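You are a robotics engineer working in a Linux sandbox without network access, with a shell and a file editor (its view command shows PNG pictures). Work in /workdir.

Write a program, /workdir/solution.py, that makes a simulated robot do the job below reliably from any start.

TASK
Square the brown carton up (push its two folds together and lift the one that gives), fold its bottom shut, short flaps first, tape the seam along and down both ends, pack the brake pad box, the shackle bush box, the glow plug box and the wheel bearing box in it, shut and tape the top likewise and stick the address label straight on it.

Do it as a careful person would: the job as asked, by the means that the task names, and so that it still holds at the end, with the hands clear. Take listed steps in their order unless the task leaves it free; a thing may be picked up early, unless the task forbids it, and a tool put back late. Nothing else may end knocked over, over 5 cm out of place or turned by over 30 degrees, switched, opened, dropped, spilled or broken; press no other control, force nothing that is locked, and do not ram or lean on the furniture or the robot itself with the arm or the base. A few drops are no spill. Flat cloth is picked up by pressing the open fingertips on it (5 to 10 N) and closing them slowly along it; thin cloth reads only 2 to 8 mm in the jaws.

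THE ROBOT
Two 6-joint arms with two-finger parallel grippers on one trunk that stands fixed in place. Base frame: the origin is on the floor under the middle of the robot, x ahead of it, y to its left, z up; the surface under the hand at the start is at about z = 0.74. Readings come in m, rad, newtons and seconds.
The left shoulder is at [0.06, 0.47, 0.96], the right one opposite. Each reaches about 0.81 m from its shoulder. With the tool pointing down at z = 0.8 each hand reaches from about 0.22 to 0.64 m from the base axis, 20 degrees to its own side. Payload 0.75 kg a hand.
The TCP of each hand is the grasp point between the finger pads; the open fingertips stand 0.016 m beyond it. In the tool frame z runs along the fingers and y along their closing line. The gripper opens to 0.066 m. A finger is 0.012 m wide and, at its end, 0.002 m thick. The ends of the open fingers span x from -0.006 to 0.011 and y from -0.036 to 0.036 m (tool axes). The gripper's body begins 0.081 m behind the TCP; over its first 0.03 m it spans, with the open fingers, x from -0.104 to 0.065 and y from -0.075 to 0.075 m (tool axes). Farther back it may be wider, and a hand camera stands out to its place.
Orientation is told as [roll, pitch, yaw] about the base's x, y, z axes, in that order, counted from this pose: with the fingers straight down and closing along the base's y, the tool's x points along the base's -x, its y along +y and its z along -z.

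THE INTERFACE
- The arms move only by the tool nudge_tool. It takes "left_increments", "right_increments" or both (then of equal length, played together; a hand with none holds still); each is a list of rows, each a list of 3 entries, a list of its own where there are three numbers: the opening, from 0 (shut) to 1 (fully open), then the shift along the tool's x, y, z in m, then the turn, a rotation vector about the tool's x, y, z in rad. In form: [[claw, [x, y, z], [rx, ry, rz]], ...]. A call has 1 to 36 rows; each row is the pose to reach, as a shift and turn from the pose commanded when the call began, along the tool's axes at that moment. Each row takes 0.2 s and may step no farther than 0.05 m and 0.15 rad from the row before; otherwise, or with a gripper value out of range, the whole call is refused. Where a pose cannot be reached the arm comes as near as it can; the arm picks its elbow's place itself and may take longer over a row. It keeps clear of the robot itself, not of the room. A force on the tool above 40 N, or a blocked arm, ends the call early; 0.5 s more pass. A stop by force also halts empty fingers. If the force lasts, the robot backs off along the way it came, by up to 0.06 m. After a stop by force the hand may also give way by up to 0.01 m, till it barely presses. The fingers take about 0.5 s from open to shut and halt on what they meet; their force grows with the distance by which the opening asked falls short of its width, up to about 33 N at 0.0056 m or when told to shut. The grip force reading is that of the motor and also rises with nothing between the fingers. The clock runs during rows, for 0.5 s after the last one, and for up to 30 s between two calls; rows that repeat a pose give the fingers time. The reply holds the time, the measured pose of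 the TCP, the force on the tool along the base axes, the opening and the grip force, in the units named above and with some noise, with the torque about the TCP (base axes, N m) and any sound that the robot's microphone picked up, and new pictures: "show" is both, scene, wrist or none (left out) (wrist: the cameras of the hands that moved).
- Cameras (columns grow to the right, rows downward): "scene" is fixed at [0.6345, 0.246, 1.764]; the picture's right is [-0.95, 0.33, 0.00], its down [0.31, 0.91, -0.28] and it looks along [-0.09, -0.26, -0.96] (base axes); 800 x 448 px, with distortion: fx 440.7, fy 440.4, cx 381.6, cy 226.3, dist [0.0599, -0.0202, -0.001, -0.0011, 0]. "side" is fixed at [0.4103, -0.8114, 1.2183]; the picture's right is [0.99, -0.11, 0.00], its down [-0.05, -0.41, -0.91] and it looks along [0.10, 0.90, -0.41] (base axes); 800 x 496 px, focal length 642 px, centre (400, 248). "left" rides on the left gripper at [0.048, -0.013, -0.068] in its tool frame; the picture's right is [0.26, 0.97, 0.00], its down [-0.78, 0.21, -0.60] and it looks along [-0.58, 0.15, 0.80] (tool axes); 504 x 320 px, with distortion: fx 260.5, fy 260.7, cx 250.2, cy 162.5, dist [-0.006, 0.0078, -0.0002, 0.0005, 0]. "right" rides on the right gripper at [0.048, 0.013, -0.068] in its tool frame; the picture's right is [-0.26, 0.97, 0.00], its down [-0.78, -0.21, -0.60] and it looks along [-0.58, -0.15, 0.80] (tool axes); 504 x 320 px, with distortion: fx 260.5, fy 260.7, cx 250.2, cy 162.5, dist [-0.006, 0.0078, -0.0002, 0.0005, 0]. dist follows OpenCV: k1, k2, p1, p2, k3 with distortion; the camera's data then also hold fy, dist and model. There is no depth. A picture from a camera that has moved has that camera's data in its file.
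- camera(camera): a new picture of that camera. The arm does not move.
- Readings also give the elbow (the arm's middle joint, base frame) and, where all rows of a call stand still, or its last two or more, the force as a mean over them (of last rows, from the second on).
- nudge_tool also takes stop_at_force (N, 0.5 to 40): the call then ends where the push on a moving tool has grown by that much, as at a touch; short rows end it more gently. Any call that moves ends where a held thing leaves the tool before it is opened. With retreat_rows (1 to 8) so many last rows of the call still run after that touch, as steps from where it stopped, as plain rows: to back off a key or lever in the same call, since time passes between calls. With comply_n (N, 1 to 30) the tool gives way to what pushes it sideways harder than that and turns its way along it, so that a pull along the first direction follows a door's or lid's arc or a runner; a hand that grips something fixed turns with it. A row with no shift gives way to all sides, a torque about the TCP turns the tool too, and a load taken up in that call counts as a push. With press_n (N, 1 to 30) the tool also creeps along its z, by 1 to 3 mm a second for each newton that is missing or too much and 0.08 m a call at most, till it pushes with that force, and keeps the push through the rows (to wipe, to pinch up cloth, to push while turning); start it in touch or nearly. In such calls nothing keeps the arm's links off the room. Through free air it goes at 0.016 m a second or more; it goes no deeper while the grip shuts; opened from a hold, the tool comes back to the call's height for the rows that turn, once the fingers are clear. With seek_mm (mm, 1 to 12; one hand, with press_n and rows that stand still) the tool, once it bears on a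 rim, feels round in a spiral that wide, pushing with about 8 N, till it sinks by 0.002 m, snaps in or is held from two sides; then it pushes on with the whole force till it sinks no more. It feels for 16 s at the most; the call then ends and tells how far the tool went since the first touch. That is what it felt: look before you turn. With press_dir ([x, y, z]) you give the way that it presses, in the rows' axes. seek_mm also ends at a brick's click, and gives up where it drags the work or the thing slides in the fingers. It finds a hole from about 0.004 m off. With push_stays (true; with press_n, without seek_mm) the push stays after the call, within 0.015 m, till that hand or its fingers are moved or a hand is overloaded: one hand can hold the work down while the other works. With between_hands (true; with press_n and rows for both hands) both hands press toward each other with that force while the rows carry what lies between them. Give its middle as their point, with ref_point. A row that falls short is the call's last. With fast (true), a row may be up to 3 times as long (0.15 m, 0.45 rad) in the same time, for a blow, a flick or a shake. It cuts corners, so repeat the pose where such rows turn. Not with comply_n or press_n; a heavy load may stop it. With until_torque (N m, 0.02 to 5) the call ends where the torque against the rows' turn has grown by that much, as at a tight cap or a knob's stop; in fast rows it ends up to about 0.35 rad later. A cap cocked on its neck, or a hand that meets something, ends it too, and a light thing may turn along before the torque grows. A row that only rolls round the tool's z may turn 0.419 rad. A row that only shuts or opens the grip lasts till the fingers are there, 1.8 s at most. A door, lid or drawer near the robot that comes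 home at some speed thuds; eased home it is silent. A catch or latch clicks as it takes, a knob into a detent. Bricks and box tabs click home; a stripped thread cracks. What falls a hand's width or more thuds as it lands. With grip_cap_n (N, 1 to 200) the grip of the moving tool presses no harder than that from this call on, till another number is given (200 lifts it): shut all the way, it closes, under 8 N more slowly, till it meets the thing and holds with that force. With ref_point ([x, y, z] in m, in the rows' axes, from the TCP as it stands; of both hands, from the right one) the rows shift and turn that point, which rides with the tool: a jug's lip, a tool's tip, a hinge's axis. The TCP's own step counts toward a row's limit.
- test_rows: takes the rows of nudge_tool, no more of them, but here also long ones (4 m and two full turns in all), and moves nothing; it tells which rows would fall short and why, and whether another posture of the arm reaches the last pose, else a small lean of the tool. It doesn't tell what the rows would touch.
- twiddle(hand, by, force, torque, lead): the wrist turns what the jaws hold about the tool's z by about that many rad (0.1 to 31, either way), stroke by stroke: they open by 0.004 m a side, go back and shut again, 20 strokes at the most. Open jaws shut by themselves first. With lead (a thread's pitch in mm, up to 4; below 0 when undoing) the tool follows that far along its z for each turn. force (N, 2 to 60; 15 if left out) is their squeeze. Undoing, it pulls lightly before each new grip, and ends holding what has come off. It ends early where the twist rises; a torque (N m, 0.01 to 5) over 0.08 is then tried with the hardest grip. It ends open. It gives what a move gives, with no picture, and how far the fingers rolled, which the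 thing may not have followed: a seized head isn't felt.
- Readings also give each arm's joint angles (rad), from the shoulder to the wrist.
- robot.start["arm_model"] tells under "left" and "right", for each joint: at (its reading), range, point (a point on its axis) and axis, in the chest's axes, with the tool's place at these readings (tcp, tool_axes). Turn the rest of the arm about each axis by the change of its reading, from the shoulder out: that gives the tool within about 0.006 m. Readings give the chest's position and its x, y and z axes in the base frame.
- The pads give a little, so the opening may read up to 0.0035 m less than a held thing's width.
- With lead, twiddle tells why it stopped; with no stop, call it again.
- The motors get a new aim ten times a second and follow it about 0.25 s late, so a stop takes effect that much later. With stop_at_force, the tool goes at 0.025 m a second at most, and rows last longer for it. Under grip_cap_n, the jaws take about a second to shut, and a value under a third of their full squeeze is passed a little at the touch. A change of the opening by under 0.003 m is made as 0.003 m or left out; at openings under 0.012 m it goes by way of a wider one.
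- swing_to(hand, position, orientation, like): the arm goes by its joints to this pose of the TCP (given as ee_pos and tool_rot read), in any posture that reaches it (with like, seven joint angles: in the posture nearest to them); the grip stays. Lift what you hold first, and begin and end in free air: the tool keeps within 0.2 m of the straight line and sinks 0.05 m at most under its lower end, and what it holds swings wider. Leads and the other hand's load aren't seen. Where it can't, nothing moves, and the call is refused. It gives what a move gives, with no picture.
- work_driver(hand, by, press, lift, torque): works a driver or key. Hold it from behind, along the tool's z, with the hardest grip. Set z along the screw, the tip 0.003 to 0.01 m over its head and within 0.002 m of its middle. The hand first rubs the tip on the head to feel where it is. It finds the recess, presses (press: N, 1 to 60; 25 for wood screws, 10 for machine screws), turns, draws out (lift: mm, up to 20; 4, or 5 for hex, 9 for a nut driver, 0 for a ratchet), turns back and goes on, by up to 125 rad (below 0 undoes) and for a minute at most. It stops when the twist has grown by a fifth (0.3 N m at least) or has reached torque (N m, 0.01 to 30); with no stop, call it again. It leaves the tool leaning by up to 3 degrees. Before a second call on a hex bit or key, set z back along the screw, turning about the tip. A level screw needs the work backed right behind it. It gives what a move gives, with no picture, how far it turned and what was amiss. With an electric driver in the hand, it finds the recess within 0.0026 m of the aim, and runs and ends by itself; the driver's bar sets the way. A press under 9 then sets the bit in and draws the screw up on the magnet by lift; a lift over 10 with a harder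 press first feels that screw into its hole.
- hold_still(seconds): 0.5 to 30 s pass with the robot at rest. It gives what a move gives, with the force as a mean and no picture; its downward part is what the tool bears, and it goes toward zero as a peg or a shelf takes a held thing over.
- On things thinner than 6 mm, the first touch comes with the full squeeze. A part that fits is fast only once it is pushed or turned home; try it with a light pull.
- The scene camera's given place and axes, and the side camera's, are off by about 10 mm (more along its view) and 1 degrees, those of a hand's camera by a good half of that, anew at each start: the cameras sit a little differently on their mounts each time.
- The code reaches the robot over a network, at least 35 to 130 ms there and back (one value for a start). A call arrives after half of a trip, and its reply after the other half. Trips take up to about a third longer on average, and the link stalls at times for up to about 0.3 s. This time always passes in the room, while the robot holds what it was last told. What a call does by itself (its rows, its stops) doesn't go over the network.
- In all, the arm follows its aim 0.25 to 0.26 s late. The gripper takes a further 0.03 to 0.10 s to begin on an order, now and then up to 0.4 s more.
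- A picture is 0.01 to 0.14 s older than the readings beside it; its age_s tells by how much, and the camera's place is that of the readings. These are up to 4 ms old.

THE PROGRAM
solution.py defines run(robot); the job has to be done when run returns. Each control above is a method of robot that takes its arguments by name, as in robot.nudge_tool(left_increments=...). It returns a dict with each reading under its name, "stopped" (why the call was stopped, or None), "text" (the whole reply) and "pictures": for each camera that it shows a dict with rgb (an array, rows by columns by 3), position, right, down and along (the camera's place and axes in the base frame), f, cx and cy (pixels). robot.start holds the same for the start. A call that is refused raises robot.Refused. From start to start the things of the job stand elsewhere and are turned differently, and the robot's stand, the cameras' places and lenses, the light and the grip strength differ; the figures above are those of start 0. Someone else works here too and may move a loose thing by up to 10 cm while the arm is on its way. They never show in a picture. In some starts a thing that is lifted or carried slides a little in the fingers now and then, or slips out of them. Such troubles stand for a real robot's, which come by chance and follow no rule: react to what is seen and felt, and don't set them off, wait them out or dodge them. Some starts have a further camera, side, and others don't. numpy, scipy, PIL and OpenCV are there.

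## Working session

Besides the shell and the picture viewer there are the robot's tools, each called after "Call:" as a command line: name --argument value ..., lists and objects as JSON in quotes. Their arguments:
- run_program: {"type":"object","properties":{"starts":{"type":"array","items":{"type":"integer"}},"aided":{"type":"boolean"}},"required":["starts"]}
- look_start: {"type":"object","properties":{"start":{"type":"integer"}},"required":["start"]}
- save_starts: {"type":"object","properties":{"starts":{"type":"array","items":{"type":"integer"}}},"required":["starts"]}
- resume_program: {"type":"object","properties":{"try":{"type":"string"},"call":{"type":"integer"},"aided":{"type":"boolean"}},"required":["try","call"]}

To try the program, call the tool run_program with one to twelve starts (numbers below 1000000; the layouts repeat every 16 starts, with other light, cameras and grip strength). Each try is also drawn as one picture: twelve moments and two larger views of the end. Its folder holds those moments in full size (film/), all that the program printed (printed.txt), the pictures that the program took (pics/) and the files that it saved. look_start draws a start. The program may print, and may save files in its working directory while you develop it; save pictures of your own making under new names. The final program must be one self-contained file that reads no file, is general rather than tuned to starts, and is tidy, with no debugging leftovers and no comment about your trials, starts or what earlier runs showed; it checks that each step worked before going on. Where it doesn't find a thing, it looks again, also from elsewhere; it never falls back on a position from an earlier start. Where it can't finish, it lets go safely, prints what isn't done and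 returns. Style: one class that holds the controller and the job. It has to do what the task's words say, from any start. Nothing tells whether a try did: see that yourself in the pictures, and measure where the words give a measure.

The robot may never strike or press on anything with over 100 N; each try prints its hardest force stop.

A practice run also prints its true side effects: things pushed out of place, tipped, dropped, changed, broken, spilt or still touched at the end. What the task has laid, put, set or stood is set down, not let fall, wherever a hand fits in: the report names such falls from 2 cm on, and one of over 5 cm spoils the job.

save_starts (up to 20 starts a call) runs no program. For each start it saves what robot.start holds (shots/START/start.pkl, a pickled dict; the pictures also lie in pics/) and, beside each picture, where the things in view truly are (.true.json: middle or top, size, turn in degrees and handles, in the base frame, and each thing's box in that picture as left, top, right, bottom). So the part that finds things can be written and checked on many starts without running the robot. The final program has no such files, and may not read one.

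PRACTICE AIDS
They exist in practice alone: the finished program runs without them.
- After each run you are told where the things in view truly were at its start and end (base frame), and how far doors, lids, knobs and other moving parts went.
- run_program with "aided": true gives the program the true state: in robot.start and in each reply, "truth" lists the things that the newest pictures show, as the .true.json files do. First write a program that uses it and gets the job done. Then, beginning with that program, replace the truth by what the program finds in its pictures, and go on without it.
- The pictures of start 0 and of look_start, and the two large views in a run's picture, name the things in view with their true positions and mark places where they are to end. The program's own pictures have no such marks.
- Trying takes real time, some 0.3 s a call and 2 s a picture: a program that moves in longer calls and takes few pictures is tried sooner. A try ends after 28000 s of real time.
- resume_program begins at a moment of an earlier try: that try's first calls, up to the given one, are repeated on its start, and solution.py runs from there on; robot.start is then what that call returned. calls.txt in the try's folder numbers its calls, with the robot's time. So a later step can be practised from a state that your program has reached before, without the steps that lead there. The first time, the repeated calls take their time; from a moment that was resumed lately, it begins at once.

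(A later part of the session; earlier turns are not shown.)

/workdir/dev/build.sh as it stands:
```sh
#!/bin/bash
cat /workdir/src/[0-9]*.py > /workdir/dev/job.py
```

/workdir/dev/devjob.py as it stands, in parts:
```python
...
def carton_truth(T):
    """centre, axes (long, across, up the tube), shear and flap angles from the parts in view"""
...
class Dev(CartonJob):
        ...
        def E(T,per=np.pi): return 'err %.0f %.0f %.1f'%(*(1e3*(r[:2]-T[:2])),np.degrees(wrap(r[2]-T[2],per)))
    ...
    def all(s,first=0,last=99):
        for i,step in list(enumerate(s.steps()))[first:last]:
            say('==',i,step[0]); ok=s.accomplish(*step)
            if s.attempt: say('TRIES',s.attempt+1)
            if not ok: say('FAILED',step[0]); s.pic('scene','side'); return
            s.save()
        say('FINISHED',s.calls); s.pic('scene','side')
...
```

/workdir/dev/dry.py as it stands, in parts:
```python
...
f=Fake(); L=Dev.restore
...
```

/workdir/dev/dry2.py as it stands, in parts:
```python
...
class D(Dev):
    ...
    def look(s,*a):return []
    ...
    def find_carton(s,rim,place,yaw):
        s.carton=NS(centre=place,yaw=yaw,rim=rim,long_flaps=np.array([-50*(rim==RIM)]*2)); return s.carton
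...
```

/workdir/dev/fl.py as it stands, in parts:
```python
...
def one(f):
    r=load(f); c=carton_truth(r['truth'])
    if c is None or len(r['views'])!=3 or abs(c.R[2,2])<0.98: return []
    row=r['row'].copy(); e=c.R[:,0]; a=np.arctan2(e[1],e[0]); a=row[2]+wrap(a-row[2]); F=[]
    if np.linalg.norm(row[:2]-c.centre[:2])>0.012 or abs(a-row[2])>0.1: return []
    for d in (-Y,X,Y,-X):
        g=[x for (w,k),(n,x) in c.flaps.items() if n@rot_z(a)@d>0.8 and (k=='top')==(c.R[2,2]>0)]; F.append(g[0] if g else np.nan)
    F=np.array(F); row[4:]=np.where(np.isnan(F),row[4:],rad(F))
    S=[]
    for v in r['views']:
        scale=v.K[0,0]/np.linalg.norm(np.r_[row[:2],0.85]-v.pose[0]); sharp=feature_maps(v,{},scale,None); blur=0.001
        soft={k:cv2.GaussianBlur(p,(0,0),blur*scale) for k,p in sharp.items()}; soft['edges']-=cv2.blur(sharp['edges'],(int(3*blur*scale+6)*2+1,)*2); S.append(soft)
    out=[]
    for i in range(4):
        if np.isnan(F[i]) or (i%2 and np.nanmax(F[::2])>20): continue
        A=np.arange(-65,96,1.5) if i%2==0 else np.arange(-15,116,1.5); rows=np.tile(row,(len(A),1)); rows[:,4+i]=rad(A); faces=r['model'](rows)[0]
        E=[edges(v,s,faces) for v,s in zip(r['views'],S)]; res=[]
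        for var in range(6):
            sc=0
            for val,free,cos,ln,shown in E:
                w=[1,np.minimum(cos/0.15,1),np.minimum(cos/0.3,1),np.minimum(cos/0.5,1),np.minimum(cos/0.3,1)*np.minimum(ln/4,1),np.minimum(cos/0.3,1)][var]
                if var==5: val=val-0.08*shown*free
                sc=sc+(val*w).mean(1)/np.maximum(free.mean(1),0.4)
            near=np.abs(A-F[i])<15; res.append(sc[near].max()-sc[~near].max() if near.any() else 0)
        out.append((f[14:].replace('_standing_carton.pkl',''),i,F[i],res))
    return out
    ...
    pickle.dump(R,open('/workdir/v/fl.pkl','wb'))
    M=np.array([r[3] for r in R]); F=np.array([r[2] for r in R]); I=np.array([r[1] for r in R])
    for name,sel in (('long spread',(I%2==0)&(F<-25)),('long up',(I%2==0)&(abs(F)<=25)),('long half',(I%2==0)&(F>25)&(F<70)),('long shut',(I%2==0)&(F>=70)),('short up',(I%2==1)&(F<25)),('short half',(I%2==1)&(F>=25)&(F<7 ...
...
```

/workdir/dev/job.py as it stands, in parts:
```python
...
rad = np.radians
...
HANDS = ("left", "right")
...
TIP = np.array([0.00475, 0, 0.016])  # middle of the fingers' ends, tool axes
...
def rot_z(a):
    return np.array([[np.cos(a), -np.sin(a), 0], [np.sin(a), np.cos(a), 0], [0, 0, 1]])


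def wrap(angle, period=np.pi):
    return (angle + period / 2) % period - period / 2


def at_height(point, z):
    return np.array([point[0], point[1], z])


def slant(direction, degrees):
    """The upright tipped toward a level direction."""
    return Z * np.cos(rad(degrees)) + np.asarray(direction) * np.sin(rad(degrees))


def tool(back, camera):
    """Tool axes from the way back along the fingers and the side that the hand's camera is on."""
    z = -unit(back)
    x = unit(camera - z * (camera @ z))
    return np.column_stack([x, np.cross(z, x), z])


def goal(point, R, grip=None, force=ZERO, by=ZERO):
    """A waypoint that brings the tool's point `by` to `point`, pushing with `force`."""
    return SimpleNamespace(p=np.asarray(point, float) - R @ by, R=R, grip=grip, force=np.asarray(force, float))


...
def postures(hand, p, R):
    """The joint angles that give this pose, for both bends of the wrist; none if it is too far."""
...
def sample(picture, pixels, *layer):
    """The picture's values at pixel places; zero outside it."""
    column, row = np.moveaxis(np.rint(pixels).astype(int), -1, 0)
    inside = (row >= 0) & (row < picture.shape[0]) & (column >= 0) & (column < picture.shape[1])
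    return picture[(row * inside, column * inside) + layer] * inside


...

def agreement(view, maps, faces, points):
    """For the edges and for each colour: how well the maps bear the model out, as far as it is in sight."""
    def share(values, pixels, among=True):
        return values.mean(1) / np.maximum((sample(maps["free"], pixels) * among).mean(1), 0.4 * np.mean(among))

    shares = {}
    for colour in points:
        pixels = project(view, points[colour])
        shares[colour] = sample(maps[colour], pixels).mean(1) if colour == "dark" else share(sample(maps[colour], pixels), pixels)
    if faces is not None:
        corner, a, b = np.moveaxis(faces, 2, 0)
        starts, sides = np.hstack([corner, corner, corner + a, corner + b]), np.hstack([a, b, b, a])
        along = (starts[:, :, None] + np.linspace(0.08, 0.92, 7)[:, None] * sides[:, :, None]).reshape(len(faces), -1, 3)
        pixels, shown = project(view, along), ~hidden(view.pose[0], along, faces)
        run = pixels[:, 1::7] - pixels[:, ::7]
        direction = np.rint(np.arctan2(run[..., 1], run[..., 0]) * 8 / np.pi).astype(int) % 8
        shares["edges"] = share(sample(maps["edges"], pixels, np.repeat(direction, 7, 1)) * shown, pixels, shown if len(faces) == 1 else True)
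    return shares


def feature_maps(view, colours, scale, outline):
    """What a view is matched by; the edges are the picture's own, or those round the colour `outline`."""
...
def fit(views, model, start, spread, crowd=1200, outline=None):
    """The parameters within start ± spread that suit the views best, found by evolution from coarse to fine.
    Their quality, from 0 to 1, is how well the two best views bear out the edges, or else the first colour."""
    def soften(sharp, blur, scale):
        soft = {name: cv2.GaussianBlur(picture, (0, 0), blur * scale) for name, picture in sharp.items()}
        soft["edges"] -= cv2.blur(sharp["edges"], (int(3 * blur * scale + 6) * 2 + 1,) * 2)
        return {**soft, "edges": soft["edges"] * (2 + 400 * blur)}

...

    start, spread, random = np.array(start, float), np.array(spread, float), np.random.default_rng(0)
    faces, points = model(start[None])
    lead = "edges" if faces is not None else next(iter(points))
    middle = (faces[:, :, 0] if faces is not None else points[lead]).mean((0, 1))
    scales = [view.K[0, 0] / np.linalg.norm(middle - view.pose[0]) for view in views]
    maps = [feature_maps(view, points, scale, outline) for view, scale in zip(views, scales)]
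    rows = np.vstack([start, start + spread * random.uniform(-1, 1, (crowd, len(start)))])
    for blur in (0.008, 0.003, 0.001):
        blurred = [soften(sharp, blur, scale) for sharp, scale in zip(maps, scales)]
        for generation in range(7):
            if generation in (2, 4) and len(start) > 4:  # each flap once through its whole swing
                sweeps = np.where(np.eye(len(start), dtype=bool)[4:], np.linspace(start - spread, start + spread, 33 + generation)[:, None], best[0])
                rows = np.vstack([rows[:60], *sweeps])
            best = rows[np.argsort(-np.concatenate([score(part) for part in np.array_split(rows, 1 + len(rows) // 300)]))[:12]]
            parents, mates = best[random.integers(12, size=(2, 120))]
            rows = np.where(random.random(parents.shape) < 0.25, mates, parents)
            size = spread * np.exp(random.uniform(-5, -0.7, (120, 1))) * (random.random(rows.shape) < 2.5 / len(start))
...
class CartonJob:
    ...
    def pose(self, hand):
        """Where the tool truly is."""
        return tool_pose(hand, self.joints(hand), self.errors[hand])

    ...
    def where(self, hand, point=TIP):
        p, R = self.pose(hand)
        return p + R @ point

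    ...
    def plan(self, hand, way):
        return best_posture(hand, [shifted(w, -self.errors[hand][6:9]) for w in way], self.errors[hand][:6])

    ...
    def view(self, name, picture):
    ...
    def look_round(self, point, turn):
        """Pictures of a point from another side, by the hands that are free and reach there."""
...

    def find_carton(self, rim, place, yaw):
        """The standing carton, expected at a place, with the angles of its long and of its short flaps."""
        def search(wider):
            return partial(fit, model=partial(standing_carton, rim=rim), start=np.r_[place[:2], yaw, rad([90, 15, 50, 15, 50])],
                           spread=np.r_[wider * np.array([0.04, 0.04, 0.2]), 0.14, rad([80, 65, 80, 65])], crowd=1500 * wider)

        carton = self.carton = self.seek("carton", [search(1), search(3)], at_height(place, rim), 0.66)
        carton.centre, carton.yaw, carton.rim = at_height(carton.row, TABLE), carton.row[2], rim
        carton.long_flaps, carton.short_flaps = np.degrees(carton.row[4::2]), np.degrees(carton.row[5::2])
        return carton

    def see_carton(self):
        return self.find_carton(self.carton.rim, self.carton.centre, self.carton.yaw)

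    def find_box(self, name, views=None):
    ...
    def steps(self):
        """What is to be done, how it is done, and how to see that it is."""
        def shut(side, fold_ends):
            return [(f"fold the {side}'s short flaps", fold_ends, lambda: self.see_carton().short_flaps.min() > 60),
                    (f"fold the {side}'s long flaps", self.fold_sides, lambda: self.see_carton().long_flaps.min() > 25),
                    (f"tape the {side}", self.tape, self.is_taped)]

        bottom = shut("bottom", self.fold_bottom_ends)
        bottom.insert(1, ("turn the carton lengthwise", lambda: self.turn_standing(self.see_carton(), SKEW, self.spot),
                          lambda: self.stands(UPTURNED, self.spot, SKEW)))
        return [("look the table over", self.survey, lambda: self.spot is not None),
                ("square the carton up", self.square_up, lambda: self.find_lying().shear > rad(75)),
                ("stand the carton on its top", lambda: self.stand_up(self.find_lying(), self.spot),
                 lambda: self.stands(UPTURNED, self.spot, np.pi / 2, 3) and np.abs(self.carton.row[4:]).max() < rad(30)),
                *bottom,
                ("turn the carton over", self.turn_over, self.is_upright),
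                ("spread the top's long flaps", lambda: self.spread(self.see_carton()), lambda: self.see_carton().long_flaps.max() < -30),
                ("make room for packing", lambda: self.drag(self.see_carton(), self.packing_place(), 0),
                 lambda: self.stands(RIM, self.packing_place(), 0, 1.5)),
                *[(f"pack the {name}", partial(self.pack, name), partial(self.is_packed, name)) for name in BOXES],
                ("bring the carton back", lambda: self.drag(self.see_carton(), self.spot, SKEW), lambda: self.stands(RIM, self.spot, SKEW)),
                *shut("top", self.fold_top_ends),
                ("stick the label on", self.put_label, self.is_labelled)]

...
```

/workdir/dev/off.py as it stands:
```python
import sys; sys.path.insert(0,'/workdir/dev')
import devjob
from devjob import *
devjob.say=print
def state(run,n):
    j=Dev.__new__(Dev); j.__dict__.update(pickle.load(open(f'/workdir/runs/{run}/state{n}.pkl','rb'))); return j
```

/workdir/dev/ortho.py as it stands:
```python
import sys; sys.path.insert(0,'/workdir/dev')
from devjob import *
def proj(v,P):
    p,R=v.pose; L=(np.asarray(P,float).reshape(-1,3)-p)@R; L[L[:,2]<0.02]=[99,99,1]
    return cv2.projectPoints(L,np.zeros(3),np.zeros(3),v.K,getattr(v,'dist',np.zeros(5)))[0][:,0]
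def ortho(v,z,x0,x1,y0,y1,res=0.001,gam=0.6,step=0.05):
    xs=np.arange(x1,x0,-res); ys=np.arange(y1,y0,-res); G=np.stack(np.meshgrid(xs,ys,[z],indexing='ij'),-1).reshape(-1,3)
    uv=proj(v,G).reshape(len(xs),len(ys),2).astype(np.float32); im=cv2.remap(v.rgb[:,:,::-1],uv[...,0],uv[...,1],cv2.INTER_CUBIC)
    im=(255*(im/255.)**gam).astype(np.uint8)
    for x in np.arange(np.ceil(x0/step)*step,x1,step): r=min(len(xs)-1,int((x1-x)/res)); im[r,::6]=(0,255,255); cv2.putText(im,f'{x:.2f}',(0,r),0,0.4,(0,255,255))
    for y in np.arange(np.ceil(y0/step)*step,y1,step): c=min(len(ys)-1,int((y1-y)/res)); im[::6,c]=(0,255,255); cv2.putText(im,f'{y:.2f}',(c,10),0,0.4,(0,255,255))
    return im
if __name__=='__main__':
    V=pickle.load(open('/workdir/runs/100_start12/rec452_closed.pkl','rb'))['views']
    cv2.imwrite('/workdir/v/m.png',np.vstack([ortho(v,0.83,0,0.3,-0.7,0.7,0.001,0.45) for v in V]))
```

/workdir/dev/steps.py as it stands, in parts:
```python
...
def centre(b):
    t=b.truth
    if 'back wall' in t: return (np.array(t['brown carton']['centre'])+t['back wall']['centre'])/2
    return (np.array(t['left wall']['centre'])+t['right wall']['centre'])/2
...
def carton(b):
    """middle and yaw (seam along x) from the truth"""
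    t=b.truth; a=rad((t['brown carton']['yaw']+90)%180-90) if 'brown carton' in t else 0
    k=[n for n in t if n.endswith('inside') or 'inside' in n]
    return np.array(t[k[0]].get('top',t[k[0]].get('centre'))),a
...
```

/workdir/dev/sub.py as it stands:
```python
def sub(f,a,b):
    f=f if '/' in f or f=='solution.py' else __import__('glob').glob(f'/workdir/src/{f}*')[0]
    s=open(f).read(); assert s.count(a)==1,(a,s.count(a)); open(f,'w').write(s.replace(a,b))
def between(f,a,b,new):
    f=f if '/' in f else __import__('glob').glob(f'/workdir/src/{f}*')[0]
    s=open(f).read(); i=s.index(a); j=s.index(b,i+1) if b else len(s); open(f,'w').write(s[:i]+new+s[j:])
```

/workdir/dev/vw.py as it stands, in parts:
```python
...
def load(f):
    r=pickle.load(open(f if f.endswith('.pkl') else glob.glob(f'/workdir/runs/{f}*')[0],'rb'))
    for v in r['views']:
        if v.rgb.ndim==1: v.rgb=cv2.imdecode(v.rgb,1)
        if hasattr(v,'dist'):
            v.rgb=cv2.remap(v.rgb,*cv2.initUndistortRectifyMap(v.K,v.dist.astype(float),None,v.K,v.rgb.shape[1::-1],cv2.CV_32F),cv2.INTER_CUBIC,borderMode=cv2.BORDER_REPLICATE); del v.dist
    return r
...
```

```bash
cd /workdir; python3 - <<'E'
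import re
s=open('dev/fl.py').read()
s=s.replace("near=np.abs(A-F[i])<15; res.append(sc[near].max()-sc[~near].max() if near.any() else 0)","res.append(sc)")
s=s.replace("np.minimum(cos/0.3,1),np.minimum(cos/0.5,1),np.minimum(cos/0.3,1)*np.minimum(ln/4,1),np.minimum(cos/0.3,1)]","np.minimum(0.4+cos/0.3,1),np.minimum(cos/0.15,1),np.minimum(0.4+cos/0.3,1),np.minimum(cos/0.3,1)]").replace("if var==5: val=val-0.08*shown*free","if var>=3: val=val-0.08*shown*free")
s=s[:s.index("    M=np.array([r[3]")]
open('dev/fl.py','w').write(s)
E
timeout 570 python3 dev/fl.py; cat > dev/fl2.py <<'E'
import pickle,numpy as np
np.set_printoptions(linewidth=200,suppress=True,precision=1)
R=pickle.load(open('/workdir/v/fl.pkl','rb'))
for name,long_,ok,bad in (('long spread',1,lambda a:a<-30,lambda a:a>-15),('long up',1,lambda a:abs(a)<30,lambda a:abs(a)>42),('long half',1,lambda a:a>25,lambda a:a<12),('short up',0,lambda a:abs(a)<30,lambda a:a>45),('short shut',0,lambda a:a>60,lambda a:a<45)):
    A=np.arange(-65,96,1.5) if long_ else np.arange(-15,116,1.5)
    Q=[r for r in R if (r[1]%2==0)==long_]; F=np.array([r[2] for r in Q]); S=np.array([r[3] for r in Q]); m=100*(S[...,ok(A)].max(-1)-S[...,~ok(A)].max(-1))
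    P=ok(F)&ok(F+6)&ok(F-6)&((F<70) if name=='long half' else True); N=bad(F)&((F<70) if long_ else True)
    print(name,P.sum(),N.sum()); print('   miss',(m[P]<0).sum(0),'min',m[P].min(0),'| false',(m[N]>0).sum(0),'max',m[N].max(0),'p95',np.percentile(m[N],95,axis=0))
    if name=='short shut': print([(q[0],q[1],round(x[0],1),round(x[4],1)) for q,x,p in zip(Q,m,P) if p and min(x[0],x[4])<0.3])
E
python3 dev/fl2.py
```

```text
long spread 384 450
   miss [3 0 0 0 0 0] min [-1.3  1.1  1.1  1.3  1.3  1.4] | false [ 0  3  0  1  1 12] max [-0.7  0.9 -0.1  0.3  0.3  1.1] p95 [-2.3 -1.3 -1.6 -1.6 -1.7 -0.6]
long up 340 438
   miss [ 0  3  0  2  2 13] min [ 0.7 -0.9  0.1 -0.3 -0.3 -1.1] | false [3 0 0 0 0 0] max [ 1.3 -1.6 -1.6 -1.6 -1.6 -1.6] p95 [-3.4 -4.2 -4.1 -4.4 -4.2 -4. ]
long half 109 720
   miss [1 0 0 0 0 0] min [-1.3  2.9  1.5  3.6  2.4  2.6] | false [0 0 0 1 1 1] max [-1.1 -0.9 -1.1  0.1  0.1  0.3] p95 [-5.2 -4.2 -4.5 -2.9 -3.2 -1.9]
short up 478 242
   miss [ 0  7  3  8  5 11] min [ 1.1 -2.7 -1.4 -2.6 -1.5 -2.6] | false [12  7  8  2  4  2] max [6.4 1.8 3.  0.2 1.9 0.6] p95 [-0.1 -0.6 -0.5 -1.6 -1.5 -1.7]
short shut 204 478
   miss [8 3 4 0 2 0] min [-4.3 -0.3 -0.6  0.3 -0.6  1.3] | false [ 0  7  3  7  4 10] max [-1.5  2.7  1.4  2.6  1.5  2.6] p95 [-3.8 -2.  -2.8 -1.5 -1.7 -0.7]
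[('126_start66/rec183', 3, np.float64(-0.8), np.float64(2.9)), ('127_start91/rec134', 3, np.float64(-0.6), np.float64(0.4)), ('127_start91/rec139', 3, np.float64(-0.1), np.float64(3.4)), ('130_start100/rec139', 1, np.float64(0.2), np.float64(2.7)), ('130_start86/rec139', 1, np.float64(-0.3), np.float64(1.4)), ('130_start93/rec423', 1, np.float64(0.1), np.float64(2.2)), ('130_start94/rec139', 1, np.float64(-0.2), np.float64(1.8)), ('130_start98/rec167', 1, np.float64(0.3), np.float64(1.9)), ('134_start113/rec121', 1, np.float64(-4.3), np.float64(-0.3)), ('134_start113/rec126', 1, np.float64(-1.8), np.float64(2.6)), ('134_start113/rec134', 1, np.float64(-4.2), np.float64(-0.6))]
```

```bash
cd /workdir; cp dev/job.py dev/job_old.py; python3 - <<'E'
import sys; sys.path.insert(0,'dev')
from sub import *
sub('30','''        shares["edges"] = share(sample(maps["edges"], pixels, np.repeat(direction, 7, 1)) * shown, pixels, shown if len(faces) == 1 else True)
''','''        shown = shown * np.repeat(np.tile(facing(view.pose[0], faces), 4), 7, 1)
        shares["edges"] = share(sample(maps["edges"], pixels, np.repeat(direction, 7, 1)) * shown, pixels, shown if len(faces) == 1 else True)
''')
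sub('30','''def agreement(view, maps, faces, points):''','''def facing(eye, faces):
    """How much each face counts: a broad one that is seen edge-on shows one line only, which proves little."""
    normals, sights = np.cross(faces[:, :, 1], faces[:, :, 2]), faces[:, :, 0] + faces[:, :, 1:].sum(2) / 2 - eye
    areas = np.linalg.norm(normals, axis=2)
    return np.where(areas > 0.01, np.minimum(np.abs((normals * sights).sum(2)) / areas / np.linalg.norm(sights, axis=2) / 0.15, 1), 1)


def agreement(view, maps, faces, points):''')
sub('30','''    def soften(sharp, blur, scale):''','''    def soften(sharp, scale):''')
sub('30','''        soft["edges"] -= cv2.blur(sharp["edges"], (int(3 * blur * scale + 6) * 2 + 1,) * 2)
''','''        soft["edges"] -= cv2.blur(sharp["edges"], (int(3 * blur * scale + 6) * 2 + 1,) * 2) + toll * sharp["free"][..., None]
''')
sub('30','''    for blur in (0.008, 0.003, 0.001):
        blurred = [soften(sharp, blur, scale)''','''    for blur, toll in ((0.008, 0), (0.003, 0), (0.001, 0.08)):  # the toll is what an edge costs that the picture lacks
        blurred = [soften(sharp, scale)''')
sub('90','np.abs(self.carton.row[4:]).max() < rad(30)','np.median(np.abs(self.carton.row[4:])) < rad(30)')
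E
bash dev/build.sh; cat > dev/reg.py <<'E'
import sys; sys.path.insert(0,'/workdir/dev')
from vw import *
import job,job_old,time
from job import *
from devjob import carton_truth
from multiprocessing import Pool
cv2.setNumThreads(1)
def one(f):
    r=load(f); k=r['kind']
    if 'model' not in r or len(r['views'])>4: return None
    x=job.fit(r['views'],r['model'],r['start'],r['spread'],1500 if 'carton' in k or 'label' in k else 600)
    fac=job.facing; job.facing=lambda e,f:np.ones(f.shape[:2]); o=job_old.fit(r['views'],r['model'],r['row'],np.array(r['spread'])*0,1) if False else None; job.facing=fac
    faces,pts=r['model'](r['row'][None]); lead='edges' if faces is not None else next(iter(pts)); mid=(faces[:,:,0] if faces is not None else pts[lead]).mean((0,1))
    each=[]
    for v in r['views']:
        m=feature_maps(v,pts,v.K[0,0]/np.linalg.norm(mid-v.pose[0]),None); each.append(job_old.agreement(v,{**m,'edges':cv2.dilate(m['edges'],None)},faces,pts)[lead][0])
    T=None
    if k=='standing_carton':
        c=carton_truth(r['truth']); row=r['row']
        if c is not None:
            e=c.R[:,0]; a=np.arctan2(e[1],e[0]); a=row[2]+wrap(a-row[2]); F=[]
            for d in (-Y,X,Y,-X):
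                g=[y for (w,kk),(n,y) in c.flaps.items() if n@rot_z(a)@d>0.8 and (kk=='top')==(c.R[2,2]>0)]; F.append(g[0] if g else np.nan)
            T=np.r_[c.centre[:2],a,rad(c.shear),rad(F)]
    return f[14:-4],k,r['row'],np.sort(each)[-2:].mean(),x.row,x.quality,T
if __name__=='__main__':
    fs=sorted(sum([glob.glob(f'/workdir/runs/{p}/rec*') for p in sys.argv[1:]],[])); fs=[f for f in fs if 'survey' not in f and 'gun' not in f or 'held' in f]
    with Pool(2) as p: R=[x for x in p.map(one,fs,4) if x]
    pickle.dump(R,open('/workdir/v/reg.pkl','wb'))
    for k in sorted({r[1] for r in R}):
        Q=[r for r in R if r[1]==k and r[3]>0.5]
        if not Q: continue
        d=np.array([np.linalg.norm(r[2][:2]-r[4][:2]) for r in Q])*1e3; dq=np.array([r[5]-r[3] for r in Q])
        print(k,len(Q),'shift med/max %.1f %.1f'%(np.median(d),d.max()),'dq %.3f..%.3f'%(dq.min(),dq.max()),'qmin %.2f/%.2f'%(min(r[3] for r in Q),min(r[5] for r in Q)))
    Q=[r for r in R if r[6] is not None]; T=np.array([r[6] for r in Q])
    for i in (2,4):
        A=np.array([r[i] for r in Q]); E=A-T; print('pos rms',np.sqrt((E[:,:2]**2).mean(0))*1e3,'yaw',np.degrees(np.sqrt((E[:,2]**2).mean())))
        vis=np.nanmax(T[:,4::2],axis=1)<0.35
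        print('  long bad',[(Q[j][0][4:20],int(np.degrees(A[j,4+2*c])),int(np.degrees(T[j,4+2*c]))) for j,c in zip(*np.where((np.abs(E[:,4::2])>0.35)&(T[:,4::2]<1.2)))])
        print('  short bad',[(Q[j][0][4:20],int(np.degrees(A[j,5+2*c])),int(np.degrees(T[j,5+2*c]))) for j,c in zip(*np.where((np.abs(E[:,5::2])>0.35)&vis[:,None]))])
E
time timeout 575 python3 dev/reg.py '134_*' 2>&1 | grep -v Warn
```

```text
brake 11 shift med/max 0.7 1.1 dq -0.001..0.040 qmin 0.83/0.85
glow  12 shift med/max 0.6 0.9 dq -0.022..0.059 qmin 0.85/0.85
held_gun 26 shift med/max 0.9 3.9 dq -0.047..0.073 qmin 0.55/0.52
lying_carton 18 shift med/max 0.5 4.5 dq -0.037..0.054 qmin 0.61/0.61
lying_label 6 shift med/max 0.5 39.9 dq -0.026..0.139 qmin 0.69/0.70
shack 14 shift med/max 1.3 3.6 dq -0.028..0.072 qmin 0.75/0.74
standing_carton 209 shift med/max 0.6 3.6 dq -0.074..0.071 qmin 0.51/0.51
wheel 12 shift med/max 0.7 1.4 dq -0.001..0.081 qmin 0.85/0.89
pos rms [2.931 2.466] yaw 0.751570187007104
  long bad []
  short bad [('start109/rec391_', 0, 86), ('start111/rec378_', 1, 86), ('start112/rec099_', -3, 55), ('start112/rec410_', 0, 90), ('start113/rec099_', 0, 54), ('start113/rec121_', 0, 86), ('start113/rec126_', 0, 86), ('start113/rec134_', 0, 87), ('start113/rec425_', 1, 88), ('start117/rec099_', 0, 53), ('start117/rec409_', 0, 88), ('start119/rec436_', 0, 87)]
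pos rms [2.915 2.454] yaw 0.6938984242930749
  long bad [('start113/rec099_', -46, 0), ('start117/rec086_', -52, 0)]
  short bad [('start109/rec391_', 0, 86), ('start111/rec099_', 107, 54), ('start111/rec378_', 1, 86), ('start112/rec410_', 0, 90), ('start113/rec126_', 0, 86), ('start113/rec412_', 87, 0), ('start113/rec425_', 1, 88), ('start117/rec099_', -4, 55), ('start117/rec409_', 0, 88), ('start119/rec436_', 0, 87)]
real	1m38.465s
user	3m2.882s
sys	0m9.757s
```

```bash
cd /workdir; python3 - <<'E'
import sys; sys.path.insert(0,'dev')
from sub import *
sub('30','''    return np.where(areas > 0.01, np.minimum(np.abs((normals * sights).sum(2)) / areas / np.linalg.norm(sights, axis=2) / 0.15, 1), 1)''',
'''    cosines = np.abs((normals * sights).sum(2)) / areas / np.linalg.norm(sights, axis=2)
    return np.where(areas > 0.01, np.minimum(0.4 + cosines / 0.3, 1), 1)''')
sub('30','''    def soften(sharp, scale):''','''    def soften(sharp, blur, scale):''')
sub('30',''' + toll * sharp["free"][..., None]
''','''
''')
sub('30','''    for blur, toll in ((0.008, 0), (0.003, 0), (0.001, 0.08)):  # the toll is what an edge costs that the picture lacks
        blurred = [soften(sharp, scale)''','''    for blur in (0.008, 0.003, 0.001):
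        blurred = [soften(sharp, blur, scale)''')
sub('50','def find_carton(self, rim, place, yaw):','def find_carton(self, rim, place, yaw, views=None):')
sub('50','at_height(place, rim), 0.66)','at_height(place, rim), 0.66, views)')
sub('50','''    def see_carton(self):
        return self.find_carton(self.carton.rim, self.carton.centre, self.carton.yaw)
''','''    def see_carton(self, views=None):
        return self.find_carton(self.carton.rim, self.carton.centre, self.carton.yaw, views)

    def has_flaps(self, kind, least, most):
        """Whether both flaps of a kind stand within these angles; if they do not seem to, it looks from other sides as well."""
        def within(carton):
            return all(least < angle < most for angle in carton.flaps[kind])

        top = at_height(self.carton.centre, self.carton.rim)
        return within(self.see_carton()) or within(self.see_carton(self.look(*HANDS) + self.look_round(top, 35)))
''')
sub('50','''        carton.long_flaps, carton.short_flaps = np.degrees(carton.row[4::2]), np.degrees(carton.row[5::2])
''','''        carton.flaps = {"long": np.degrees(carton.row[4::2]), "short": np.degrees(carton.row[5::2])}
''')
sub('90','lambda: self.see_carton().short_flaps.min() > 60','partial(self.has_flaps, "short", 60, 180)')
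sub('90','lambda: self.see_carton().long_flaps.min() > 25','partial(self.has_flaps, "long", 25, 180)')
sub('90','lambda: self.see_carton().long_flaps.max() < -30','partial(self.has_flaps, "long", -180, -30)')
E
grep -n 'long_flaps\|short_flaps' src/* dev/dry2.py dev/devjob.py; cat src/62_flaps.py src/66_flip.py
```

```text
src/90_job.py:27:        self.fold_pair(carton, SHORT / 2, carton.rim, min(carton.long_flaps.min(), 0), 90, 6)
dev/dry2.py:45:        s.carton=NS(centre=place,yaw=yaw,rim=rim,long_flaps=np.array([-50*(rim==RIM)]*2)); return s.carton
    # ---- Flaps

    def fold_pair(self, carton, half, height, start, end, push):
        """Folds the flaps on the left and on the right inward together, each with a shut hand."""
        axes = rot_z(wrap(carton.yaw, np.pi / 2))

        def both(angle, gap, force, radius=0.055):
            poses = []
            for h in HANDS:
                out = SIDE[h] * axes[:, 1]
                R, normal = tool(slant(out, 47), -out), slant(out, 90 - angle)
                point = at_height(carton.centre, height) + half * out + radius * slant(-out, angle)
                poses.append(goal(point + normal * (0.002 + gap + TIP[0] * abs(normal @ R[:, 0])), R, 0,
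                                  -force * normal, TIP))
            return poses

        before = [both(0, 0.04 - 0.1 * np.sin(rad(start)), 0, 0.11), both(start, 0.02, 0)]
        fold = [both(angle, 0, push * max(angle, 0) / end) for angle in np.linspace(start, end, 8)]
        self.begin(dict(zip(HANDS, zip(*before, *fold))), carton)
        self.move(dict(zip(HANDS, zip(*before))))
        self.move(dict(zip(HANDS, zip(*fold))), step=0.012, hold=1)
        self.peek()
        self.move(dict(zip(HANDS, zip(both(75, 0, 2), both(55, 0, 1), both(45, 0.04, 0)))), step=0.02)

    def crease(self, hand, hinge, out, camera, lean):
        """Squeezes a half folded flap against the inside of its wall, so that it stays down."""
        def astride(inward, height, grip, lean=0):
            R = tool(slant(out, lean) + 0.3 * camera, camera)
            return self.within_reach(hand, goal(hinge - inward * out + height * Z - 0.018 * camera, R, grip, by=TIP))

        down = [astride(0.008, 0.10, 1, lean), astride(0.012, 0.02, 1, lean / 2), astride(0.012, -0.032, 1)]
        self.begin({hand: down})
        self.go(hand, *down, step=0.015)
        for grip in (0.6, 0.3, 0.2):
            with suppress(RuntimeError):  # the yielding flap is taken for a thing that slips out
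                self.go(hand, astride(0.033 * grip - 0.003, -0.032, grip), step=0.005, hold=1)
        self.peek()
        self.go(hand, astride(0.025, -0.032, 0.9), astride(0.02, 0.02, 0.9, lean / 2), astride(0.01, 0.10, 0.9, lean))

    def turn_standing(self, carton, yaw, place):
        """Takes the upturned carton by a long flap, and turns and moves it."""
        first, last = (wrap(angle + np.pi / 4) - np.pi / 4 for angle in (carton.yaw, yaw))

        def held(share, lift=0.008, grip=0):
            along = rot_z(first + share * (last - first)) @ X
            middle = carton.centre + share * (place - carton.centre)
            return goal(at_height(middle, 0.974 + lift) + SHORT / 2 * np.cross(along, Z), tool(Z, -along), grip)

        reach = [self.within_reach("right", held(0, 0.06, 0.7)), held(0, 0, 0.7)]
        carry = [held(share) for share in np.linspace(0, 1, 5)] + [held(1, -0.002)]
        self.begin({"right": reach + carry}, carton)
        self.go("right", *reach)
        self.grip("right", 0)
        self.go("right", *carry, step=0.02, turn=0.08, hold=1)
        self.let_go("right", 0.5, 0.05 * Z)


    def fold_short_top(self, carton, out):
        """Pushes a short top flap over with one finger of the open right hand, then creases it."""
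        hinge, camera = at_height(carton.centre, RIM - 0.0055) + LONG / 2 * out, np.cross(Z, out) * np.sign(-out[0])

        def astride(inward, height, grip):
            return goal(hinge - inward * out + height * Z, tool(Z, camera), grip, by=TIP)

        reach = [self.within_reach("right", astride(-0.055, 0.11, 0.5)), self.within_reach("right", astride(-0.04, 0.05, 0.5))]
        fold = [self.within_reach("right", astride(-0.02, 0.045, 0.7)), astride(0.005, 0.03, 1), astride(0.012, 0.01, 1), astride(0.012, -0.032, 1)]
        self.begin({"right": reach + fold}, carton)
        self.go("right", *reach)
        self.go("right", *fold, step=0.012)
        self.peek()
        for grip in (0.6, 0.3, 0.2):
            with suppress(RuntimeError):  # the yielding flap is taken for a thing that slips out
                self.go("right", astride(0.033 * grip - 0.003, -0.032, grip), step=0.005, hold=1)
        self.peek()
        self.go("right", astride(0.025, -0.032, 0.9), astride(0.02, 0.02, 0.9), self.within_reach("right", astride(0.01, 0.10, 0.9)))

    # ---- Turning over

    def flip_goal(self, hand, centre, height, yaw, roll, lean, gap=0.0, push=17):
        """The waypoint that sets a hand's fingertips on a long wall of the rolling carton."""
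        out, up = SIDE[hand] * rot_z(yaw) @ Y, rot_z(yaw) @ rot_y(rad(roll)) @ Z
        point = at_height(centre, height) + out * (SHORT / 2 + 0.0015 + gap + TIP[0] * abs(np.sin(rad(lean))))
        return goal(point, tool(out * np.cos(rad(lean)) + up * np.sin(rad(lean)), up), float(hand == "right"), -push * out, TIP)

    def flip(self, carton, place):
        """Lifts the carton between both hands and rolls it upright: the right drives, the left is the pivot."""
        def both(centre, height, yaw, roll, lean, *press):
            return (self.flip_goal("left", centre, height, yaw, 0, 50, *press),
                    self.flip_goal("right", centre, height, yaw, roll, lean, *press))

        def do(stages, **options):
            self.move(dict(zip(HANDS, zip(*stages))), **options)

        c, yaw = carton.centre, carton.yaw
        reach = [both(c, 0.953, yaw, 0, 40, 0.05, 0), both(c, 0.856, yaw, 0, 40, 0.02, 0), both(c, 0.856, yaw, 0, 40, 0.004, 0)]
        slide = [both(c, 0.856, yaw, 0, 40, 0, 6), both(place, 0.856, 0, 0, 40, 0, 6), both(place, 0.856, 0, 0, 40, 0.008, 0)]
        take = [both(place, 0.853, 0, 0, 12, 0.008, 0), both(place, 0.853, 0, 0, 12)]
        lift = [both(place, 0.876, 0, 0, 11), both(place, 0.93, 0, 0, 5)]
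        roll = [both(place, 0.93, 0, -angle, lean) for angle, lean in ((60, 0), (120, 0), (180, -5))]
        lower = [both(place, height, 0, -180, -12) for height in (0.83, 0.818, 0.810, 0.803, 0.796)]
        self.begin(dict(zip(HANDS, zip(*reach, *slide, *take, *lift, *roll, *lower))), carton)
        do(reach)
        do(slide, step=0.008)
        do(take, step=0.005, hold=2)
        do(lift, step=0.012, turn=0.03)
        self.peek()
        do(roll, turn=0.06)
        self.peek()
        for stage in lower:
            do([stage], step=0.007, turn=0.015)
            if min(self.pose(h)[0][2] - self.aim[h].p[2] for h in HANDS) > 0.003:
                break
        self.peek()
        height = self.where("right")[2]
        do([both(place, height, 0, -180, -12, 0.004, 0), both(place, height + 0.01, 0, -180, -25, 0.02, 0),
            both(place, 0.95, 0, -180, -30, 0.05, 0)])

    def spread(self, carton):
        """Bends the long top flaps out, so that they stay out of the way."""
        def both(angle, push=0, radius=0.057):
            poses = []
            for h in HANDS:
                out = SIDE[h] * rot_z(carton.yaw) @ Y
                normal = slant(out, 90 - angle)
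                point = at_height(carton.centre, 0.845) + SHORT / 2 * out + radius * slant(-out, angle) - 0.004 * normal
                poses.append(self.within_reach(h, goal(point, tool(slant(out, 25), -out), 0, push * normal, TIP)))
            return poses

        inside = [both(12, 0, 0.11), both(25)]
        bend = [both(0, 2), both(-25, 4), both(-50, 5), both(-75, 5), both(-90, 5), both(-105, 5)]
        leave = [both(-80), both(-55), both(-35), both(-25, 0, 0.12)]
        self.begin(dict(zip(HANDS, zip(*inside, *bend, *leave))), carton)
        self.move(dict(zip(HANDS, zip(*inside))))
        self.move(dict(zip(HANDS, zip(*bend))), step=0.012, hold=3)
        self.peek()
        self.move(dict(zip(HANDS, zip(*leave))), step=0.02)

    def drag(self, carton, place, yaw):
        """Slides the open carton sideways, with the open right hand against the inside of a long wall."""
        side = np.sign(place[1] - carton.centre[1])

        def inside(centre, yaw, height, gap=0.0):
            wall = side * rot_z(yaw) @ Y
            return goal(at_height(centre, height) + (0.074 - gap) * wall, tool(slant(-wall, 8), wall), 1, by=NAIL)

        down = [inside(carton.centre, carton.yaw, 0.95, 0.04), inside(carton.centre, carton.yaw, 0.81, 0.015)]
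        slide = [inside(carton.centre, carton.yaw, 0.81), inside(place, yaw, 0.81)]
        up = [inside(place, yaw, 0.81, 0.02), inside(place, yaw, 0.95, 0.04)]
        self.begin({"right": down + slide + up}, carton)
        self.go("right", *down)
        self.go("right", *slide, step=0.012, hold=1)
        self.go("right", *up)
```

```bash
cd /workdir; sed -i 's/min(carton.long_flaps.min(), 0)/min(*carton.flaps["long"], 0)/' src/90_job.py; sed -i 's/long_flaps=np.array(\[-50\*(rim==RIM)\]\*2))/flaps={"long":np.array([-50*(rim==RIM)]*2)})/' dev/dry2.py; grep -n 'def find_carton\|def see_carton' dev/dry2.py; grep -B16 -A2 '^!! 476' runs/134_start112/log.txt | cut -c1-400; grep -n -E '^ *(46[2-9]|47[0-7]) ' runs/134_start112/calls.txt | cut -c1-600
```

```text
44:    def find_carton(s,rim,place,yaw):
461 t963 run_tape r:[0.527,-0.166,1.069] e[-9,13,-2] F[10,4,-2] o0.022 heard: snap, rip, rip
462 t966 run_tape r:[0.436,-0.139,1.064] e[-3,0,0] F[5,1,8] o0.022 heard: rip, rip
463 t968 hold_side l:[0.358,-0.121,0.888] e[-1,1,-3] F[4,-11,-2] o0.066
464 t970 hold_side l:[0.388,-0.025,0.89] e[1,1,-2] F[3,-7,-1] o0.000
466 t984 hold_side l:[0.428,-0.044,0.888] e[0,0,0] F[-6,5,1] o0.000
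467 t986 hold_side l:[0.423,-0.068,0.856] e[1,-2,0] F[5,-5,20] o0.000
PRINT tape the top: the tape has parted
WITHDRAW 467
     carton [ 0.403 -0.134  0.792] long [-0.96  0.29  0.  ] up [0. 0. 1.] shear 89.2 bb=90 bt=90 ft=90 lt=91 rt=91 res 0.001
469 t988 withdraw r:[0.441,-0.189,1.136] e[1,0,-3] F[6,4,-2] o0.022 heard: snap
470 t993 put_gun_back r:[0.46,-0.397,1.097] e[0,-1,1] F[-7,-1,-8] o0.022
471 t995 put_gun_back r:[0.56,-0.401,0.967] e[0,-2,1] F[-9,-2,-6] o0.022
472 t996 put_gun_back r:[0.56,-0.401,0.925] e[0,-2,-1] F[1,1,-2] o0.022
473 t1000 put_gun_back r:[0.447,-0.403,0.768] e[-1,0,-1] F[1,0,1] o0.022
474 t1002 put_gun_back r:[0.447,-0.403,0.768] e[-1,0,-1] F[2,0,2] o0.050
475 t1004 put_gun_back r:[0.448,-0.404,0.889] e[0,-1,0] F[0,0,-3] o0.050
!! 476 withdraw None left hand out of reach, approached as far as the arm can: row 1 (row 1: the arm can't take that pose from this posture; short by 0.0 m and 0.087 rad)
478 t1007 withdraw r:[0.449,-0.403,0.891] e[1,0,2] F[1,0,-3] o0.062
479 t1009 withdraw r:[0.448,-0.403,1.02] e[0,0,0] F[0,1,-4] o0.062
462:462 966.5 s nudge_tool
463:463 968.2 s nudge_tool
464:464 969.6 s nudge_tool
465:465 977.4 s nudge_tool
466:466 984.0 s nudge_tool
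467:467 986.5 s nudge_tool
468:468 986.6 s camera
469:469 988.2 s nudge_tool
470:470 992.8 s nudge_tool
471:471 994.7 s nudge_tool
472:472 996.1 s nudge_tool
473:473 1000.5 s nudge_tool
474:474 1002.1 s nudge_tool
475:475 1003.6 s nudge_tool
476:476 1004.8 s nudge_tool
477:477 1005.6 s swing_to
```

```bash
cd /workdir; sed -i 's/    def find_carton(s,rim,place,yaw):/    def find_carton(s,rim,place,yaw,views=None):/' dev/dry2.py; bash dev/build.sh; ls runs/134_start112/state* | tr '\n' ' '; python3 - <<'E'
import sys; sys.path.insert(0,'/workdir/dev')
from off import *
for run in ('134_start112','134_start119','134_start111'):
  ns=sorted(int(f.split('state')[1][:-4]) for f in glob.glob(f'/workdir/runs/{run}/state*'))
  for k in (5,16):
    j=state(run,ns[k]); c=j.carton; e,n,_=rot_z(c.yaw).T; print(run,k,j.errors['left'][:6])
    def pressing(turn, height, force):
        return goal(at_height(c.centre, c.rim + 0.002 + height) - 0.01 * e, tool(slant(rot_z(rad(turn)) @ -X, 46), Z), 1, -force * Z, TIP)
    for turn in (-22,): print(' hold',j.plan('left',[pressing(turn,0.002,18)]))
    for tw in (0,):
        w=goal(at_height(c.centre, c.rim + 0.005) + 0.058 * n, tool(slant(n, 52), Z), 0, -18 * Z, TIP); print(' side',postures('left',w.p,w.R),j.plan('left',[w]))
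E
```

```text
runs/134_start112/state121.pkl runs/134_start112/state134.pkl runs/134_start112/state147.pkl runs/134_start112/state205.pkl runs/134_start112/state230.pkl runs/134_start112/state243.pkl runs/134_start112/state253.pkl runs/134_start112/state281.pkl runs/134_start112/state327.pkl runs/134_start112/state356.pkl runs/134_start112/state385.pkl runs/134_start112/state397.pkl runs/134_start112/state422.pkl runs/134_start112/state43.pkl runs/134_start112/state435.pkl runs/134_start112/state664.pkl runs/134_start112/state694.pkl runs/134_start112/state74.pkl runs/134_start112/state86.pkl 134_start112 5 [ 0.009  0.002  0.006 -0.029  0.017  0.029]
 hold (array([ 1.256,  0.863,  0.854, -0.727,  0.977, -1.989]), np.float64(0.31))
 side [array([0.764, 0.81 , 1.006, 0.941, 1.039, 1.673]), array([ 0.764,  0.81 ,  1.006, -2.201, -1.039, -1.468])] (array([0.762, 0.791, 1.048, 0.952, 1.027, 1.651]), np.float64(0.31))
134_start112 16 [ 0.009  0.002  0.006 -0.029  0.017  0.029]
 hold (array([ 1.248,  0.972,  0.887, -0.798,  0.869, -1.874]), np.float64(0.2517559894686202))
 side [array([0.76 , 0.943, 0.997, 1.006, 0.976, 1.546]), array([ 0.76 ,  0.943,  0.997, -2.135, -0.976, -1.596])] (array([0.758, 0.926, 1.038, 1.02 , 0.965, 1.521]), np.float64(0.29850302366764925))
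134_start119 5 [-0.009  0.005 -0.001  0.047  0.005  0.021]
 hold (array([ 1.25 ,  0.885,  0.815, -0.717,  0.987, -2.009]), np.float64(0.31))
 side [array([0.752, 0.786, 1.051, 0.951, 1.023, 1.656]), array([ 0.752,  0.786,  1.051, -2.191, -1.023, -1.486])] (array([0.763, 0.798, 1.035, 0.948, 1.017, 1.667]), np.float64(0.31))
134_start119 16 [-0.009  0.005 -0.001  0.047  0.005  0.021]
 hold (array([ 1.242,  1.031,  0.771, -0.764,  0.906, -1.93 ]), np.float64(0.19597543417798957))
 side [array([0.757, 0.933, 1.017, 1.013, 0.949, 1.552]), array([ 0.757,  0.933,  1.017, -2.129, -0.949, -1.59 ])] (array([0.768, 0.946, 0.998, 1.009, 0.944, 1.565]), np.float64(0.2808727914083683))
134_start111 5 [-0.017 -0.002 -0.006  0.05   0.017  0.026]
 hold (array([ 1.273,  0.863,  0.846, -0.729,  0.995, -1.982]), np.float64(0.31))
 side [array([0.775, 0.779, 1.065, 0.953, 1.009, 1.659]), array([ 0.775,  0.779,  1.065, -2.189, -1.009, -1.483])] (array([0.779, 0.764, 1.087, 0.957, 1.001, 1.654]), np.float64(0.31))
134_start111 16 [-0.017 -0.002 -0.006  0.05   0.017  0.026]
 hold (array([ 1.263,  1.013,  0.798, -0.775,  0.914, -1.905]), np.float64(0.20765111707841544))
 side [array([0.785, 0.91 , 1.064, 1.028, 0.902, 1.554]), array([ 0.785,  0.91 ,  1.064, -2.113, -0.902, -1.587])] (array([0.788, 0.896, 1.087, 1.035, 0.894, 1.547]), np.float64(0.31))
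```

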